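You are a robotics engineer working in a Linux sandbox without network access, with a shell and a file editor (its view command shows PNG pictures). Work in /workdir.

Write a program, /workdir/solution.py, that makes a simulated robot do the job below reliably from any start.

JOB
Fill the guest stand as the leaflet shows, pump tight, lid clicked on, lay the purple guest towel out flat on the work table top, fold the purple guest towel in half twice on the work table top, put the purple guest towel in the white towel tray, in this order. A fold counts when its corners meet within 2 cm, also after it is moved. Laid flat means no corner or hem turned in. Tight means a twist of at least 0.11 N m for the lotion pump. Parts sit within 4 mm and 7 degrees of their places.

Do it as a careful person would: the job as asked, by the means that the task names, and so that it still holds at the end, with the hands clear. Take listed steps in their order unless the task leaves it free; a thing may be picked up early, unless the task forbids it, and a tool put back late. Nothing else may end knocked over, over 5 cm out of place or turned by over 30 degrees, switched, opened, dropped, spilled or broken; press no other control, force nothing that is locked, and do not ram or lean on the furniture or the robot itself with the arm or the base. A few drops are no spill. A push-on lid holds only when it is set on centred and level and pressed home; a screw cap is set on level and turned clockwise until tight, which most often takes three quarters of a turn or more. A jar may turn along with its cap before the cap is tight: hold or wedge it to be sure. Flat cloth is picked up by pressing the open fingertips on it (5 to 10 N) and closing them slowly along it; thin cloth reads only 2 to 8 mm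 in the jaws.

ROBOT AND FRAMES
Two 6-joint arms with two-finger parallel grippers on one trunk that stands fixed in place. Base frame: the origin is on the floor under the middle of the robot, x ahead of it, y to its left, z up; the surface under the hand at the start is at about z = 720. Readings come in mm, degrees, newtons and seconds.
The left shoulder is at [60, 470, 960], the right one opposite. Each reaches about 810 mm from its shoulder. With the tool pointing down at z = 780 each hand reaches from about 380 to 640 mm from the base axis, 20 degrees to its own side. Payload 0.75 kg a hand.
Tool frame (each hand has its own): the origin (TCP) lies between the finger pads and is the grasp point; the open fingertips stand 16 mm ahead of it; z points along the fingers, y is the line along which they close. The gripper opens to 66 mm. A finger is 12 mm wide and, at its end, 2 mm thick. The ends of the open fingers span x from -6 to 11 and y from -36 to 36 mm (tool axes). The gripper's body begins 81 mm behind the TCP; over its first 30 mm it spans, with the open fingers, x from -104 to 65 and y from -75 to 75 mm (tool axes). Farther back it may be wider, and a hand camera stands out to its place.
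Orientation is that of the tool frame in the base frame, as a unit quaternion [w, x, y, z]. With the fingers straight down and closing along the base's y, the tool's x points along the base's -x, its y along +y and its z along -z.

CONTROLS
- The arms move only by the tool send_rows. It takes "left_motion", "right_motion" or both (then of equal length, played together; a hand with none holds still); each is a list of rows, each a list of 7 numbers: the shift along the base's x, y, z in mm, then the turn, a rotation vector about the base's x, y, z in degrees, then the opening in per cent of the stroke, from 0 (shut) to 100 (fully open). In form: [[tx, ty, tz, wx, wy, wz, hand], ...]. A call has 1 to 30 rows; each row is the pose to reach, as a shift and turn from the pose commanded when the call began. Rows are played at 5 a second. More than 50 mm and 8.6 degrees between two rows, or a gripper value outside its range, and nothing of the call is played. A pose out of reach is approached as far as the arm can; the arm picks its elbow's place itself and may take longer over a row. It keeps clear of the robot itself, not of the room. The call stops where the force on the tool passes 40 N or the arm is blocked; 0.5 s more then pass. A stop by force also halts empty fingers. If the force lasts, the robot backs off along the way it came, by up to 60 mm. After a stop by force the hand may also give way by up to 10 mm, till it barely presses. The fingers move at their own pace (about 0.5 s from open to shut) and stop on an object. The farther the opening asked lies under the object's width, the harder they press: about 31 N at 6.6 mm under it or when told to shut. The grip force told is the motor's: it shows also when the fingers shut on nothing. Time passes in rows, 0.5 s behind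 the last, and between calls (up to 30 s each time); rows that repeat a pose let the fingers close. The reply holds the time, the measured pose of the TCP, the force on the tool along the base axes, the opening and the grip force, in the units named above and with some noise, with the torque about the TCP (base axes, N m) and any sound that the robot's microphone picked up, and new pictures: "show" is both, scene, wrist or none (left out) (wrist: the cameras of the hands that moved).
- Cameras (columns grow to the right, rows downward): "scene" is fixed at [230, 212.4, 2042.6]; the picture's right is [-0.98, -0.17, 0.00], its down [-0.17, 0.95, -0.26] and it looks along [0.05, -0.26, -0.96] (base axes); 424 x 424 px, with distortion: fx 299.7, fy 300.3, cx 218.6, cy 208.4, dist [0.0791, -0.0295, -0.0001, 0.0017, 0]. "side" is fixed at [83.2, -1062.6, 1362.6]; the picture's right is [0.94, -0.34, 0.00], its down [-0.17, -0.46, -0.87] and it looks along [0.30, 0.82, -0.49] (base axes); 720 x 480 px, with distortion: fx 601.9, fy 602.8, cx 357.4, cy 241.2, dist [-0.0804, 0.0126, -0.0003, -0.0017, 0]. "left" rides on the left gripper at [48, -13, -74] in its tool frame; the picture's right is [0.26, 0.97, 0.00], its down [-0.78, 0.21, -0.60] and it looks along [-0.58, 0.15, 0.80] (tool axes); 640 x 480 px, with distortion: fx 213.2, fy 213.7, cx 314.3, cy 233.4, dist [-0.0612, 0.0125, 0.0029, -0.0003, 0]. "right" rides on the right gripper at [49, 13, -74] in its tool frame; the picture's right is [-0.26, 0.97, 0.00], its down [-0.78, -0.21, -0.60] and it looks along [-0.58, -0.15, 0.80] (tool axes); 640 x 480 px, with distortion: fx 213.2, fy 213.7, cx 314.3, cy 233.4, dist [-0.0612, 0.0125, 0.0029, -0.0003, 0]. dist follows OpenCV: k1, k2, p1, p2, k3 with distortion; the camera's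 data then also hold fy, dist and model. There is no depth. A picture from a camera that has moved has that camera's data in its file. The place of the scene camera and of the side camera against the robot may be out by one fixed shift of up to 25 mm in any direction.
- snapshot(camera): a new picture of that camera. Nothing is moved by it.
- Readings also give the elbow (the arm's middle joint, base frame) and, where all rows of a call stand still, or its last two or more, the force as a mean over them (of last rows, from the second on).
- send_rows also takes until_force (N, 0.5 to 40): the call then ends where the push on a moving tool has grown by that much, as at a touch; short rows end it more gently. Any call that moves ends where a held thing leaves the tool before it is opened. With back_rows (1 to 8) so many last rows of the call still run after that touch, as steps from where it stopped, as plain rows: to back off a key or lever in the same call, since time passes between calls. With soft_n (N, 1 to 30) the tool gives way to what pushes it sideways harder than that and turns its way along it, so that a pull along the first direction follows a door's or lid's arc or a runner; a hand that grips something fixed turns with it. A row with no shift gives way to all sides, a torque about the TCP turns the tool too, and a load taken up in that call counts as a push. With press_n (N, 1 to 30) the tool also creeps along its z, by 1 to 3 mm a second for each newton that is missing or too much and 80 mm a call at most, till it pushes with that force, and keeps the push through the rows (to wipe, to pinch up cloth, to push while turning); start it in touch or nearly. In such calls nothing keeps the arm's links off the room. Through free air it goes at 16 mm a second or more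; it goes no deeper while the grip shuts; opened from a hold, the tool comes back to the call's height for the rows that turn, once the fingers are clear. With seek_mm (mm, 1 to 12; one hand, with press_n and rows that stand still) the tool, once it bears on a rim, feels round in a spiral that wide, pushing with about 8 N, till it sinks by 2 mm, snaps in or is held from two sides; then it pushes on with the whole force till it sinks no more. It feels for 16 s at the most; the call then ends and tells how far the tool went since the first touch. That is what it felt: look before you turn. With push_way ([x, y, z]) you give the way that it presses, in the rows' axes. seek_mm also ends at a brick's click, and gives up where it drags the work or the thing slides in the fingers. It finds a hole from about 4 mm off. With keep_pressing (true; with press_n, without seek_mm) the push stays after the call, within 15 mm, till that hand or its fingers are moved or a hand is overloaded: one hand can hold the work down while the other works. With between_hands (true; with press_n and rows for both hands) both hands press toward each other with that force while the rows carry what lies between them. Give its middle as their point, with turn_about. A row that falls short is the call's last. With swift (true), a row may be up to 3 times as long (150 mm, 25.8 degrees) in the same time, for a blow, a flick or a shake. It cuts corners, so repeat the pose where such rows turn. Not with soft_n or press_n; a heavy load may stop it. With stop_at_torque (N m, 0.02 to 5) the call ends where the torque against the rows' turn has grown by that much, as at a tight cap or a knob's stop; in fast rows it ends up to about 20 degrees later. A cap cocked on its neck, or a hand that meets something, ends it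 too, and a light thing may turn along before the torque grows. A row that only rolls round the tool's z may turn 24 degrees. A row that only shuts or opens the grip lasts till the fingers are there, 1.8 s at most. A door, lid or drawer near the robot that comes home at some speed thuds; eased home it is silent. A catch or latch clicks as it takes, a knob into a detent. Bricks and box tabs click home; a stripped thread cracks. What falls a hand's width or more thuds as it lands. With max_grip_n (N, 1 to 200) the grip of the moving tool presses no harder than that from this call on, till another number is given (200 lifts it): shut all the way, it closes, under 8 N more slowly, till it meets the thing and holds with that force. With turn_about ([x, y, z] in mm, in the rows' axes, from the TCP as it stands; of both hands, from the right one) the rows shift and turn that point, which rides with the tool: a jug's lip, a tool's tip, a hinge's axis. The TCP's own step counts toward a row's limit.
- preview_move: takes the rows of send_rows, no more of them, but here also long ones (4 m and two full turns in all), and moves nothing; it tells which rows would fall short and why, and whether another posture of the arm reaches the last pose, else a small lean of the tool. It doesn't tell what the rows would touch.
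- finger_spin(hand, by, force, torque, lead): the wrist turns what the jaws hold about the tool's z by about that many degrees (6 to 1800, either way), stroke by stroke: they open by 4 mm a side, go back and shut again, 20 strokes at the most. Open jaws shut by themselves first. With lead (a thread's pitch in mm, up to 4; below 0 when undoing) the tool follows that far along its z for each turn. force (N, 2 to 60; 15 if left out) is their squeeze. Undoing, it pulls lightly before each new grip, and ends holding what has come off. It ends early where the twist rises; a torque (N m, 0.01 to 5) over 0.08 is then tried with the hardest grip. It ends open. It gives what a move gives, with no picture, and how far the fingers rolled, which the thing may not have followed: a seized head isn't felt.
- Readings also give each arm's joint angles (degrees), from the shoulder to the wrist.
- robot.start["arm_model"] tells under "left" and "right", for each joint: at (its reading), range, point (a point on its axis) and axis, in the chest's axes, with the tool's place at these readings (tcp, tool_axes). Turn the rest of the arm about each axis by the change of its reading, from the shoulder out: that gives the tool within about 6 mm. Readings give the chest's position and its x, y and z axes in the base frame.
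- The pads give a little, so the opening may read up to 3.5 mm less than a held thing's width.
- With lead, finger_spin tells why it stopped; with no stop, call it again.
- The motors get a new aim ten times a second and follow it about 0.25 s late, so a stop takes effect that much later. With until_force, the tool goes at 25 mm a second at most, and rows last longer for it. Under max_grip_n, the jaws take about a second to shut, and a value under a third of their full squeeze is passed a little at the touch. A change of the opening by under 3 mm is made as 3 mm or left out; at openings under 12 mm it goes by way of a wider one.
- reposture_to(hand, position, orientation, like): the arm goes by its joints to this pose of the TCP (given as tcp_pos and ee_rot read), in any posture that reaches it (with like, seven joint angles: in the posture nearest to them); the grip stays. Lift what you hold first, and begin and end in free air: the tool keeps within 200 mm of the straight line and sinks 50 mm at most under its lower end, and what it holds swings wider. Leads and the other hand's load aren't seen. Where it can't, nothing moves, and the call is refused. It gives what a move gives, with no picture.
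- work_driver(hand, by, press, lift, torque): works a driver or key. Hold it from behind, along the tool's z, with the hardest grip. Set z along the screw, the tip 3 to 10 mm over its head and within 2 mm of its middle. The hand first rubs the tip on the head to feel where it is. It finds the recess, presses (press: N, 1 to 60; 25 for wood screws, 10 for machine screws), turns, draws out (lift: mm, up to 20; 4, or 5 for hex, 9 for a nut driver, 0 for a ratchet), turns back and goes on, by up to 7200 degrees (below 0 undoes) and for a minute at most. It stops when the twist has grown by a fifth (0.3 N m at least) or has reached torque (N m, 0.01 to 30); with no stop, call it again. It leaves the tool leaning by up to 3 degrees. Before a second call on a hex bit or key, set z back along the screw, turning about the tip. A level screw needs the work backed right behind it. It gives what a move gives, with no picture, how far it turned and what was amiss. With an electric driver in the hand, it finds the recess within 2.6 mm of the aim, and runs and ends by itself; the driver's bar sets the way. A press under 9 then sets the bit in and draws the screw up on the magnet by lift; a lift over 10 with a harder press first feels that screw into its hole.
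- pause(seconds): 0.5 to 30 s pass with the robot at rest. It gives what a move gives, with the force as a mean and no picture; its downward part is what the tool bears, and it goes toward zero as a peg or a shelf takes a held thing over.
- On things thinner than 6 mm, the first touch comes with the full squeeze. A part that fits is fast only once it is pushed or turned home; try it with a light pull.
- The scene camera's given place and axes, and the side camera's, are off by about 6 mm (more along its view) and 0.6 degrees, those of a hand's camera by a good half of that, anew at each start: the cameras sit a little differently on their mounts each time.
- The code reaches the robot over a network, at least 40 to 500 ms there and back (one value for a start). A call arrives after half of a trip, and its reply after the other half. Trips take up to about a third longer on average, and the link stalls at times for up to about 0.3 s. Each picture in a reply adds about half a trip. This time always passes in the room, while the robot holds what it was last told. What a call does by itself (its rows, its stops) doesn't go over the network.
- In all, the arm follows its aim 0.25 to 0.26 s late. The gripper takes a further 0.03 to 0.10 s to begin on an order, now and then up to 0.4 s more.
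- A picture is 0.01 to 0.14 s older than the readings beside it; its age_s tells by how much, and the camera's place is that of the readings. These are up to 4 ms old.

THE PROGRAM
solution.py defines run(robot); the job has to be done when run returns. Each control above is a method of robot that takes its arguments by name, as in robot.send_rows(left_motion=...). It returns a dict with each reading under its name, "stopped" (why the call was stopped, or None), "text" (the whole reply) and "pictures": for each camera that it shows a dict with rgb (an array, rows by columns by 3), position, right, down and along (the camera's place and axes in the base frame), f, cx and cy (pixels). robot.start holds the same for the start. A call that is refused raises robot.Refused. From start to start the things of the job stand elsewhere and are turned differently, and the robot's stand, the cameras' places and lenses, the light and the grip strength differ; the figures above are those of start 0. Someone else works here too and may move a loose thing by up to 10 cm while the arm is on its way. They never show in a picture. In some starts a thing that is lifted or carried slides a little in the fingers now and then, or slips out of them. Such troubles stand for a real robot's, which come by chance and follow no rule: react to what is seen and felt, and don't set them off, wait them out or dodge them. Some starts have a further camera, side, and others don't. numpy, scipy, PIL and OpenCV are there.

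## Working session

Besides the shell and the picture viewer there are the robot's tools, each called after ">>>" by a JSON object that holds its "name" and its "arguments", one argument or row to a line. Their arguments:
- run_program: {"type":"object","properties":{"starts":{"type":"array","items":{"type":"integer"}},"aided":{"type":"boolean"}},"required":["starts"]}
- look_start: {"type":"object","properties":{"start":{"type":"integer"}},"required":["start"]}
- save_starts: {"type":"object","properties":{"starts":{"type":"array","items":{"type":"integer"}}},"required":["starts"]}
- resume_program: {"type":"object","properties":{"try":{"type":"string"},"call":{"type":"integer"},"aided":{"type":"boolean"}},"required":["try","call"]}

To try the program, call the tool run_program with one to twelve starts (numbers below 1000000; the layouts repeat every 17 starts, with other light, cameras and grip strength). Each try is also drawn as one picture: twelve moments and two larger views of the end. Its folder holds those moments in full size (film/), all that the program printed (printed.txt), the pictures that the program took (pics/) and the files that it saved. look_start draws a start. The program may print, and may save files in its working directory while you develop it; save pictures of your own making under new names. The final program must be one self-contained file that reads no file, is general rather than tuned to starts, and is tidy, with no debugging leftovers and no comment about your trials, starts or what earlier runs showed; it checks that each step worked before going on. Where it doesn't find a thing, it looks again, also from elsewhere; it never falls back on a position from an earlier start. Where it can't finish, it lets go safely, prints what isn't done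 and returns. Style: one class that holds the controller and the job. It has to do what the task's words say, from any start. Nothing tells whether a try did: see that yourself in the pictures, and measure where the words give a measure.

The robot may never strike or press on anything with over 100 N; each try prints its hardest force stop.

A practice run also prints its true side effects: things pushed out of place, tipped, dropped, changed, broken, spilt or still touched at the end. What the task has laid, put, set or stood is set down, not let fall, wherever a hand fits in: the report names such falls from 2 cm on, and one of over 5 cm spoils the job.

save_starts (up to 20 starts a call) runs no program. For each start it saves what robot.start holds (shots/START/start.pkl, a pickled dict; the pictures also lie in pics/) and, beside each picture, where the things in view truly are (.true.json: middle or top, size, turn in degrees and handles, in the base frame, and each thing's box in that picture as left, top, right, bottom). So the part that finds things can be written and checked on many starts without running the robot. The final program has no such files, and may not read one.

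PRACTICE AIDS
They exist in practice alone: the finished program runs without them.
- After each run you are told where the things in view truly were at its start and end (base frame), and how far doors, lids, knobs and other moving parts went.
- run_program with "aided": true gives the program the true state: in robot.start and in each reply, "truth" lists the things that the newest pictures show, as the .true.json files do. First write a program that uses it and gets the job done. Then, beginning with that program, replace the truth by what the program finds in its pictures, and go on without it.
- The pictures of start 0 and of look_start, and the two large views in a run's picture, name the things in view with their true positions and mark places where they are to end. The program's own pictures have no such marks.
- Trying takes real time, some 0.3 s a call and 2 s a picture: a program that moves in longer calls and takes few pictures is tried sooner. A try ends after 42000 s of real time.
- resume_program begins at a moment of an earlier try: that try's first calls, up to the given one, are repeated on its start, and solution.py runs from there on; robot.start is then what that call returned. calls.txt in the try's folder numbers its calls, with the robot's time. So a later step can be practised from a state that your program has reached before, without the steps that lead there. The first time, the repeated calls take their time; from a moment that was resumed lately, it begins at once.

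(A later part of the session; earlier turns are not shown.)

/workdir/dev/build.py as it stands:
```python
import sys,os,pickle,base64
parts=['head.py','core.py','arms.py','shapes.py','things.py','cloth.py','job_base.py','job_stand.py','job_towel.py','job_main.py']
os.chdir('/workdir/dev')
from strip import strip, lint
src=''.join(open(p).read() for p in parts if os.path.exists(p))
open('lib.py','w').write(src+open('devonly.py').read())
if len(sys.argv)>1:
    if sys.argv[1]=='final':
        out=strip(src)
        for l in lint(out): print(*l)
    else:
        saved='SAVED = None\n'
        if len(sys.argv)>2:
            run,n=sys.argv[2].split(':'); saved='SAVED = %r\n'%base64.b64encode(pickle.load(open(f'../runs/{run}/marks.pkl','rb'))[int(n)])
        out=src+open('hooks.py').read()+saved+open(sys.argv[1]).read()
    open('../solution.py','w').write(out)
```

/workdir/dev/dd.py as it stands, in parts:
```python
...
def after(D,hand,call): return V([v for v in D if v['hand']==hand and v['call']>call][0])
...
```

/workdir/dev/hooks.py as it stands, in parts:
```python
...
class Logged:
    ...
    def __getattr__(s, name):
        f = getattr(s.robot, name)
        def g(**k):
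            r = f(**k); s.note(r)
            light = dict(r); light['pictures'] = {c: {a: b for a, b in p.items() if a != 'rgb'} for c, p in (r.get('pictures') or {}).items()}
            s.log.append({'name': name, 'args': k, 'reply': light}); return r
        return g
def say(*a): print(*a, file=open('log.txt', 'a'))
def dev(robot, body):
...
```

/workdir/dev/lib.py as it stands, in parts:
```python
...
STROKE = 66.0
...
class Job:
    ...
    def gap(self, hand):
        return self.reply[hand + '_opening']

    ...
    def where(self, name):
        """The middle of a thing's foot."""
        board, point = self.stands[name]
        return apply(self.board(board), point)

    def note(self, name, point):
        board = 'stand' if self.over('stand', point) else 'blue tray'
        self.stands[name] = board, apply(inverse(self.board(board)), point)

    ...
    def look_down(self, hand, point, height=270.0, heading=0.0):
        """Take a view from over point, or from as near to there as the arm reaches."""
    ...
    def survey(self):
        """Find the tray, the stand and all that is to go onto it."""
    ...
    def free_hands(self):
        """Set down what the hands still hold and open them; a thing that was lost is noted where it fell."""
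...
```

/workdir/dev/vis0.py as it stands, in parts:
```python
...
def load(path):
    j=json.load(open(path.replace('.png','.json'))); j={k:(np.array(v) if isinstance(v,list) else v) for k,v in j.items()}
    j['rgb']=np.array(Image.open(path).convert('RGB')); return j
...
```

```bash
cd /workdir/dev && python - <<'EOF'
s=open('hooks.py').read()
s=s.replace("def say(*a): print(*a, file=open('log.txt', 'a'))","_print = print\ndef print(*a, **k):\n    if not str(a[0]).startswith('Done after'): _print(*a, **k)\ndef say(*a): _print(*a, file=open('log.txt', 'a'))")
open('hooks.py','w').write(s)
EOF
cat > t110.py <<'EOF'
import glob,pickle,numpy as np,os,sys
NAMES = {'mug': 'tooth mug', 'flask': 'lotion flask', 'pot': 'cotton wool pot', 'dish': 'round soap dish', 'soap': 'round rose soap', 'pump': 'lotion pump', 'lid': 'wooden pot lid', 'brush': 'guest toothbrush'}
for d in sorted(glob.glob('../runs/%s*'%(sys.argv[1] if len(sys.argv)>1 else ''))):
    if not os.path.exists(d+'/log.txt') or 'left the tool' not in open(d+'/log.txt').read(): continue
    try: L=pickle.load(open(d+'/log.pkl','rb'))
    except Exception as e: print(d,'nolog'); continue
    for k,c in enumerate(L['log']):
        r=c['reply']
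        if 'left the tool' in (r.get('stopped') or ''):
            before=[v for v in L['views'] if v['call']<=k]; after=[v for v in L['views'] if v['call']>k]
            if not before or not after: print(d[8:],k+1,'?'); continue
            out=[]
            for n,N in NAMES.items():
                a,b=before[-1]['truth'].get(N),after[min(1,len(after)-1)]['truth'].get(N)
                if a and b and np.linalg.norm(np.subtract(a['centre'],b['centre']))>4: out.append((n,a['centre'],'->',b['centre'],'tilt',b['tilt']))
            print(d[8:],k+1,r['stopped'][:32],np.round(r['right_tcp_pos']),out)
EOF
python t110.py; ls ../runs | wc -l
```

```text
013_start3 99 ?
041_start16 12 stopped in row 4 (right hand): t [552.  -1. 759.] []
041_start16 65 stopped in row 6 (right hand): t [ 322. -110.  739.] []
044_start16 81 stopped in row 4 (right hand): t [ 305. -154.  756.] []
044_start2 118 stopped in row 8 (right hand): t [ 500. -288. 1037.] []
045_start13 53 stopped in row 10 (right hand):  [ 573. -121.  863.] []
046_start10 48 stopped in row 8 (left hand): th [ 516. -244.  966.] []
046_start10 55 stopped in row 5 (right hand): t [493. -24. 758.] []
046_start10 59 stopped in row 8 (right hand): t [497. -22. 737.] []
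046_start16 78 stopped in row 4 (left hand): th [ 524. -257.  963.] []
046_start16 89 stopped in row 8 (right hand): t [ 536. -159.  738.] []
052_start17 243 stopped in row 5 (right hand): t [ 415. -213. 1075.] []
052_start19 356 stopped in row 6 (left hand): th [ 525. -379.  964.] []
052_start19 474 stopped in row 5 (right hand): t [ 274. -229.  741.] []
052_start23 124 stopped in row 10 (right hand):  [ 584. -316.  830.] [('flask', [587.0, -319.0, 768.0], '->', [595.0, -322.0, 772.0], 'tilt', 16), ('pump', [582.0, -319.0, 796.0], '->', [602.0, -318.0, 799.0], 'tilt', 16)]
052_start29 308 stopped in row 7 (right hand): t [565. -54. 736.] []
052_start29 368 stopped in row 8 (right hand): t [ 537. -192.  739.] []
052_start29 403 stopped in row 6 (right hand): t [ 559. -193.  739.] []
052_start29 538 stopped in row 3 (right hand): t [ 527. -223.  739.] []
052_start32 140 stopped in row 8 (right hand): t [ 490. -315.  831.] [('pump', [493.0, -314.0, 795.0], '->', [493.0, -323.0, 795.0], 'tilt', 0)]
052_start33 317 stopped in row 8 (left hand): th [ 306. -260.  965.] []
052_start33 323 stopped in row 8 (left hand): th [ 306. -260.  965.] []
052_start33 479 stopped in row 6 (right hand): t [ 568. -156.  737.] []
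052_start33 511 stopped in row 5 (right hand): t [ 424. -161.  741.] []
052_start33 562 stopped in row 7 (left hand): th [ 308. -244.  968.] []
052_start33 591 stopped in row 5 (left hand): th [ 309. -239.  968.] []
052_start33 596 stopped in row 7 (right hand): t [ 322. -137.  740.] []
052_start33 637 stopped in row 5 (left hand): th [ 459. -250.  965.] []
052_start33 789 stopped in row 7 (left hand): th [ 318. -240.  972.] []
052_start33 839 stopped in row 3 (left hand): th [ 440. -185. 1052.] []
052_start33 929 stopped in row 7 (left hand): th [ 523. -258.  960.] []
052_start33 944 stopped in row 5 (left hand): th [ 528. -257.  970.] []
052_start33 1157 stopped in row 5 (left hand): th [ 518. -264.  964.] []
052_start33 1193 stopped in row 5 (right hand): t [ 543. -132.  738.] []
053_start17 234 stopped in row 8 (left hand): th [ 524. -273.  964.] []
053_start17 244 stopped in row 4 (right hand): t [551. -65. 751.] []
053_start19 142 stopped in row 8 (right hand): t [565. -11. 739.] []
053_start20 396 stopped in row 8 (left hand): th [ 312. -253.  966.] []
053_start20 628 stopped in row 6 (right hand): t [ 331. -159.  736.] []
053_start20 656 stopped in row 7 (right hand): t [ 342. -178.  736.] []
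053_start21 524 stopped in row 7 (left hand): th [ 342. -356. 1011.] []
053_start23 243 stopped in row 6 (left hand): th [ 396. -277.  966.] []
053_start23 284 stopped in row 8 (right hand): t [488.  -3. 739.] []
053_start25 291 stopped in row 5 (right hand): t [488.  -6. 760.] []
053_start25 428 stopped in row 3 (right hand): t [ 368. -113.  742.] []
053_start25 432 stopped in row 7 (right hand): t [ 445. -240. 1077.] []
053_start27 356 stopped in row 1 (right hand): t [260.  29. 741.] []
053_start27 384 stopped in row 5 (right hand): t [ 545. -246.  740.] []
053_start28 451 stopped in row 7 (left hand): th [ 345. -357. 1036.] []
053_start31 291 stopped in row 11 (right hand):  [558. -72. 879.] []
053_start31 460 stopped in row 6 (left hand): th [ 524. -287.  958.] []
053_start32 296 stopped in row 4 (left hand): th [ 528. -274.  963.] []
053_start33 378 stopped in row 7 (left hand): th [ 287. -242.  947.] []
053_start33 607 stopped in row 7 (left hand): th [ 288. -231.  908.] []
053_start33 643 stopped in row 8 (right hand): t [ 315. -134.  738.] []
054_start34 242 stopped in row 8 (right hand): t [ 456. -343.  787.] [('dish', [370.0, -325.0, 739.0], '->', [397.0, -328.0, 744.0], 'tilt', 15)]
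054_start34 331 stopped in row 7 (right hand): t [562. -66. 737.] []
054_start35 19 stopped in row 6 (right hand): t [ 347. -357.  820.] []
054_start35 204 stopped in row 6 (right hand): t [ 404. -402.  794.] [('pot', [349.0, -372.0, 745.0], '->', [363.0, -376.0, 745.0], 'tilt', 0)]
054_start35 352 stopped in row 5 (right hand): t [ 514. -213.  741.] []
054_start35 380 stopped in row 5 (right hand): t [ 540. -201.  741.] []
054_start36 308 stopped in row 1 (right hand): t [ 554. -102.  738.] []
054_start37 386 stopped in row 5 (left hand): th [ 305. -270.  965.] []
054_start38 307 stopped in row 5 (right hand): t [ 241. -236.  752.] []
054_start40 438 stopped in row 5 (right hand): t [ 529. -217.  739.] []
054_start41 424 stopped in row 3 (left hand): th [ 343. -347.  968.] []
054_start41 430 stopped in row 6 (left hand): th [ 343. -347.  968.] []
054_start41 494 stopped in row 5 (right hand): t [ 489. -133.  740.] []
054_start42 309 stopped in row 4 (right hand): t [509. -25. 739.] []
054_start42 315 stopped in row 1 (right hand): t [492. -33. 737.] []
054_start42 424 stopped in row 5 (left hand): th [ 526. -294.  964.] []
054_start45 232 stopped in row 5 (right hand): t [499. -40. 744.] []
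054_start45 261 stopped in row 5 (right hand): t [511.  37. 761.] []
055_start47 13 stopped in row 7 (left hand): th [ 305. -338.  969.] []
055_start47 187 stopped in row 7 (right hand): t [ 546. -288.  742.] []
055_start47 304 stopped in row 7 (right hand): t [ 499. -317.  739.] []
055_start47 458 stopped in row 7 (right hand): t [ 427. -308. 1078.] []
055_start48 84 stopped in row 5 (right hand): t [ 519. -213.  739.] []
055_start49 64 stopped in row 5 (right hand): t [ 497. -181.  757.] []
055_start49 154 stopped in row 6 (left hand): th [ 306. -276.  969.] []
055_start49 161 stopped in row 23 (right hand):  [265. -35. 893.] []
055_start49 219 stopped in row 7 (left hand): th [ 523. -276.  965.] []
055_start49 398 stopped in row 4 (left hand): th [ 453. -276.  970.] []
055_start51 19 stopped in row 6 (right hand): t [562. -69. 738.] []
055_start51 102 stopped in row 3 (right hand): t [ 540. -209.  743.] []
055_start51 192 stopped in row 8 (left hand): th [ 337. -354. 1000.] []
055_start51 221 ?
055_start52 263 stopped in row 5 (right hand): t [479. -10. 758.] []
055_start52 270 stopped in row 5 (right hand): t [481.  -1. 762.] []
055_start52 320 stopped in row 8 (left hand): th [ 510. -274.  967.] []
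055_start53 19 stopped in row 1 (right hand): t [ 548. -106.  736.] []
055_start53 102 stopped in row 5 (right hand): t [ 504. -311.  740.] []
055_start58 78 stopped in row 7 (right hand): t [255. -25. 740.] []
055_start61 53 stopped in row 5 (right hand): t [524. -42. 758.] []
055_start61 59 stopped in row 9 (right hand): t [530. -43. 882.] []
055_start61 115 stopped in row 4 (right hand): t [505. -34. 762.] []
055_start61 141 stopped in row 8 (left hand): th [ 305. -276.  970.] []
056_start62 41 stopped in row 7 (left hand): th [ 352. -285.  964.] []
056_start63 15 stopped in row 7 (left hand): th [ 351. -272.  968.] []
056_start63 54 stopped in row 5 (right hand): t [496.  -5. 757.] []
056_start64 73 stopped in row 6 (left hand): th [ 306. -400.  968.] []
056_start64 78 stopped in row 7 (right hand): t [ 268. -313.  739.] []
056_start64 79 stopped in row 5 (right hand): t [ 267. -314.  756.] []
056_start64 107 stopped in row 6 (left hand): th [ 525. -398.  964.] []
056_start64 138 stopped in row 2 (right hand): t [ 509. -341.  739.] []
056_start64 140 stopped in row 5 (left hand): th [ 518. -341.  759.] []
056_start64 177 stopped in row 9 (left hand): th [ 338. -359.  999.] []
056_start65 14 stopped in row 5 (left hand): th [ 525. -276.  963.] []
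056_start65 48 stopped in row 5 (right hand): t [511.  21. 761.] []
056_start65 64 stopped in row 4 (left hand): th [ 283. -231.  745.] []
056_start65 276 stopped in row 8 (right hand): t [ 484. -117.  741.] []
056_start65 309 stopped in row 5 (right hand): t [480.   8. 753.] []
056_start66 24 stopped in row 5 (left hand): th [ 421. -215. 1078.] []
056_start66 370 stopped in row 6 (right hand): t [ 299. -255.  739.] []
056_start66 509 stopped in row 6 (right hand): t [ 279. -234.  741.] []
056_start66 540 stopped in row 5 (right hand): t [ 288. -240.  741.] []
056_start66 572 stopped in row 5 (right hand): t [ 282. -246.  741.] []
056_start67 235 stopped in row 5 (right hand): t [500.  53. 740.] []
056_start67 315 stopped in row 6 (left hand): th [ 523. -279.  963.] []
056_start68 20 stopped in row 8 (right hand): t [559. -59. 739.] []
056_start68 30 stopped in row 12 (right hand):  [ 571. -210. 1040.] []
056_start69 14 stopped in row 2 (left hand): th [ 346. -272.  968.] []
056_start69 49 stopped in row 1 (left hand): th [ 469. -274.  968.] []
056_start69 167 stopped in row 5 (right hand): t [ 336. -201.  740.] []
056_start69 322 stopped in row 5 (right hand): t [276.   6. 745.] []
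056_start69 345 stopped in row 7 (left hand): th [ 523. -270.  968.] []
056_start69 466 stopped in row 6 (left hand): th [ 336. -352. 1001.] []
056_start69 472 stopped in row 6 (left hand): th [ 336. -352. 1001.] []
056_start69 484 stopped in row 6 (left hand): th [ 336. -352. 1001.] []
056_start69 501 stopped in row 4 (left hand): th [ 339. -355. 1008.] []
056_start69 566 stopped in row 7 (left hand): th [ 480. -270.  968.] []
056_start69 593 stopped in row 5 (left hand): th [ 302. -299.  968.] []
056_start70 114 stopped in row 1 (right hand): t [ 511. -288.  740.] []
056_start70 196 stopped in row 6 (left hand): th [ 338. -358.  998.] []
056_start70 224 stopped in row 3 (left hand): th [ 338. -358.  998.] []
056_start70 225 stopped in row 6 (left hand): th [ 338. -358.  998.] []
056_start70 231 stopped in row 6 (left hand): th [ 338. -358.  998.] []
056_start70 262 stopped in row 6 (left hand): th [ 338. -358.  998.] []
056_start70 302 stopped in row 5 (right hand): t [ 413. -178.  739.] []
056_start70 342 stopped in row 6 (left hand): th [ 286. -256.  845.] []
056_start70 364 stopped in row 2 (right hand): t [ 443. -316.  742.] []
056_start70 572 stopped in row 6 (left hand): th [ 336. -358.  998.] []
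056_start70 578 stopped in row 6 (left hand): th [ 336. -358.  998.] []
056_start70 601 stopped in row 6 (left hand): th [ 336. -358.  998.] []
056_start70 606 stopped in row 5 (left hand): th [ 336. -358.  998.] []
056_start70 613 stopped in row 6 (left hand): th [ 336. -358.  998.] []
056_start70 619 stopped in row 6 (left hand): th [ 336. -358.  998.] []
056_start70 655 stopped in row 6 (left hand): th [ 336. -358.  998.] []
056_start71 44 stopped in row 7 (left hand): th [ 390. -272.  965.] []
056_start72 89 stopped in row 5 (right hand): t [254. -25. 737.] []
056_start72 152 stopped in row 8 (left hand): th [ 335. -356.  999.] []
057_start55 46 stopped in row 6 (right hand): t [ 354. -223.  740.] []
057_start55 230 stopped in row 7 (left hand): th [ 353. -353.  967.] []
057_start55 235 stopped in row 5 (right hand): t [ 364. -259.  739.] []
057_start55 264 stopped in row 7 (right hand): t [ 335. -269.  740.] []
057_start55 318 stopped in row 8 (right hand): t [ 512. -241.  740.] []
057_start55 416 stopped in row 5 (right hand): t [ 343. -246.  741.] []
057_start56 102 stopped in row 7 (left hand): th [ 337. -353.  999.] []
057_start56 110 stopped in row 6 (left hand): th [ 337. -353.  999.] []
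057_start56 155 stopped in row 3 (left hand): th [ 306. -271.  968.] []
057_start56 161 stopped in row 6 (right hand): t [316. -34. 759.] []
057_start56 165 stopped in row 4 (right hand): t [314. -29. 740.] []
057_start56 328 stopped in row 8 (left hand): th [ 525. -336.  968.] []
057_start59 435 stopped in row 8 (right hand): t [ 508. -317.  763.] []
057_start59 438 stopped in row 8 (right hand): t [ 522. -326.  760.] []
057_start60 186 stopped in row 4 (left hand): th [ 525. -319.  968.] []
057_start60 264 stopped in row 5 (right hand): t [ 454. -177.  758.] []
057_start60 451 stopped in row 5 (left hand): th [ 404. -309.  970.] []
057_start74 166 stopped in row 6 (right hand): t [ 354. -205.  742.] []
057_start74 245 stopped in row 5 (left hand): th [ 524. -308.  966.] []
057_start75 79 stopped in row 8 (left hand): th [ 491. -336.  966.] []
057_start76 141 stopped in row 5 (right hand): t [ 516. -251.  739.] []
057_start76 330 stopped in row 5 (right hand): t [414.  26. 760.] []
057_start76 355 stopped in row 4 (left hand): th [ 306. -275.  968.] []
057_start76 414 stopped in row 5 (left hand): th [ 526. -329.  963.] []
057_start76 419 stopped in row 5 (right hand): t [ 517. -233.  739.] []
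057_start77 14 stopped in row 6 (left hand): th [ 524. -275.  962.] []
057_start77 22 stopped in row 7 (right hand): t [549. -35. 747.] []
057_start77 100 stopped in row 8 (left hand): th [ 524. -319.  965.] []
057_start77 106 stopped in row 5 (right hand): t [ 514. -231.  739.] []
057_start77 235 stopped in row 7 (left hand): th [ 441. -285.  967.] []
057_start77 290 stopped in row 9 (left hand): th [ 336. -358. 1001.] []
057_start77 310 stopped in row 8 (left hand): th [ 280. -108.  816.] []
057_start78 59 stopped in row 5 (right hand): t [486. -18. 757.] []
057_start81 191 stopped in row 7 (right hand): t [ 266. -165.  750.] []
057_start81 254 stopped in row 8 (right hand): t [ 293. -344.  738.] []
057_start81 282 stopped in row 1 (right hand): t [ 501. -247.  739.] []
057_start81 361 stopped in row 8 (right hand): t [ 256. -174.  746.] []
057_start82 219 stopped in row 7 (left hand): th [ 304. -304.  968.] []
057_start82 436 stopped in row 6 (left hand): th [ 498. -278.  966.] []
057_start83 29 stopped in row 8 (right hand): t [ 321. -174.  739.] []
057_start83 51 stopped in row 7 (left hand): th [ 344. -342.  973.] []
057_start83 64 stopped in row 10 (left hand): t [ 507. -226.  982.] []
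057_start83 241 stopped in row 8 (right hand): t [ 496. -144.  739.] []
057_start83 261 stopped in row 7 (left hand): th [ 306. -318.  974.] []
057_start83 359 stopped in row 5 (left hand): th [ 337. -357. 1001.] []
058_start79 293 stopped in row 8 (right hand): t [487.  10. 744.] []
058_start79 314 stopped in row 8 (left hand): th [ 308. -271.  959.] []
058_start79 395 stopped in row 8 (right hand): t [280. -97. 753.] []
058_start79 523 stopped in row 15 (left hand): t [ 281. -211.  746.] []
058_start79 728 stopped in row 6 (left hand): th [ 307. -301.  970.] []
058_start79 761 stopped in row 5 (left hand): th [ 315. -336.  970.] []
058_start80 259 stopped in row 1 (right hand): t [551. -50. 738.] []
058_start84 402 stopped in row 7 (left hand): th [ 333. -360.  998.] []
058_start84 484 stopped in row 8 (right hand): t [ 553. -167.  738.] []
058_start84 621 stopped in row 6 (left hand): th [ 522. -279.  961.] []
058_start85 465 stopped in row 7 (left hand): th [ 342. -288.  970.] []
058_start85 482 stopped in row 5 (left hand): th [ 371. -273.  968.] []
058_start87 285 stopped in row 5 (left hand): th [ 519. -393.  968.] []
058_start87 331 stopped in row 8 (left hand): th [ 338. -356.  992.] []
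058_start87 375 stopped in row 7 (left hand): th [ 321. -272.  963.] []
058_start87 438 stopped in row 7 (right hand): t [ 369. -322.  736.] []
058_start87 521 stopped in row 7 (left hand): th [ 308. -274.  965.] []
058_start87 528 stopped in row 1 (right hand): t [ 266. -106.  742.] []
058_start87 684 stopped in row 9 (left hand): th [ 338. -358.  996.] []
058_start89 453 stopped in row 9 (right hand): t [ 339. -115.  978.] []
058_start91 370 stopped in row 6 (right hand): t [ 529. -225.  739.] []
058_start92 270 stopped in row 5 (left hand): th [ 522. -275.  964.] []
059_start102 205 stopped in row 9 (right hand): t [ 421. -333.  795.] [('soap', [304.0, -321.0, 736.0], '->', [338.0, -317.0, 736.0], 'tilt', 0)]
059_start103 190 stopped in row 5 (right hand): t [ 410. -322.  786.] []
061_start111 180 stopped in row 9 (right hand): t [ 455. -432.  795.] [('pot', [342.0, -390.0, 745.0], '->', [418.0, -412.0, 748.0], 'tilt', 29)]
061_start113 174 stopped in row 6 (right hand): t [ 256. -448.  806.] []
223
```

```bash
cd /workdir/dev && cat > drop.py <<'EOF'
def dropper(J, L, names, rng, rows=(4, 11)):
    send = L.__getattr__('send_rows'); todo = set(names)
    def send_rows(**k):
        m = k.get('right_motion')
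        if J.load in todo and m and len(m) > 9 and np.hypot(*m[-1][:2]) > 60:
            todo.discard(J.load); n = min(int(rng.integers(*rows)), len(m) - 1); shut = m[0][6]; wide = min(100, (J.gap('right') + 9) * 100 / STROKE)
            say('NOTE DROP', J.load, n, len(L.log))
            send(right_motion=m[:n - 1] + [r[:6] + [wide] for r in m[n - 1:n + 1]])
            r = dict(send(right_motion=[[0.0] * 6 + [shut]] * 2)); r['stopped'] = 'the held thing left the tool'; return r
        return send(**k)
    L.send_rows = send_rows
    return todo
EOF
cat drop.py > e27.py; cat >> e27.py <<'EOF'
def body(J, L):
    rng = np.random.default_rng(int(abs(L.start['pictures']['right']['f']) * 1000))
    todo = dropper(J, L, list(NAMES)[:8], rng); J.survey(); ok = {}
    for name, step, args in [('mug', J.seat, ['mug']), ('flask', J.seat, ['flask']), ('pump', J.set_pump, []), ('lid', J.park, ['lid']), ('brush', J.stand_brush, []),
                             ('pot', J.seat, ['pot']), ('dish', J.seat, ['dish']), ('soap', J.lay_soap, [])]:
        try: step(*args)
        except Trouble as t:
            n = J.load
            if not n or 'left the tool' not in str(t):
                say('NOTE', name, t)
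                try: J.free_hands()
                except Trouble: pass
                continue
            try:
                J.free_hands(); p = J.where(n); first = len(L.log)
                J.look_down('right', p); p = np.array(L.truth[NAMES[n]]['centre'])
                for x, y, h, a in ((0, 0, 220, 0), (-10, -50, 220, 45), (-10, 50, 220, -45)): J.look_down('right', p + [x, y, 0], h, a)
                T = L.truth[NAMES[n]]; say('FELL', n, first, len(L.log), T['centre'], T['tilt'], T['foot_top_z']); print(n, T['tilt'], end='; ')
                J.note(n, np.r_[p[:2], T['foot_top_z'][0]])
                if n == 'brush': J.stands.pop(n)
                if T['tilt'] < 3 and n in ('mug', 'flask'): step(*args)
            except Trouble as t: say('NOTE', name, t); J.free_hands()
def run(robot): dev(robot, body)
EOF
python build.py e27.py; python - <<'EOF'
import pickle
L=pickle.load(open('../runs/061_start111/log.pkl','rb'))
print(L['views'][-1]['truth']['cotton wool pot']); print(L['views'][-1]['truth']['guest toothbrush'])
EOF
cat t42.py
```

```text
{'name': 'cotton wool pot', 'centre': [418.0, -412.0, 748.0], 'size': [46.0, 46.0, 40.0], 'yaw': -48.0, 'tilt': 29, 'foot_top_z': [715.0, 781.0]}
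{'name': 'guest toothbrush', 'centre': [546.0, -467.0, 808.0], 'size': [20.0, 12.0, 155.0], 'yaw': -90.0, 'tilt': 0, 'foot_top_z': [730.0, 885.0]}
from lg import *
import sys
def grid(ims,n,path='../v/b.png'):
    ims=list(ims)+[ims[0]*0]*(-len(ims)%n); Image.fromarray(np.vstack([np.hstack(ims[k:k+n]) for k in range(0,len(ims),n)])).save(path)
if __name__=='__main__':
    L=load('019_start4'); ims=[label(v['pic']['rgb'],v['call']) for v in L['views'][-5:-3]]
    L=load('019_start10'); V=[v for v in L['views'] if v['load']=='brush']; print(len(V))
    ims+=[label(v['pic']['rgb'],v['call']) for v in V[:4]+V[-1:]+L['views'][-4:-2]]
    grid([cv2.resize(i,None,fx=.8,fy=.8,interpolation=cv2.INTER_AREA) for i in ims],3)
```

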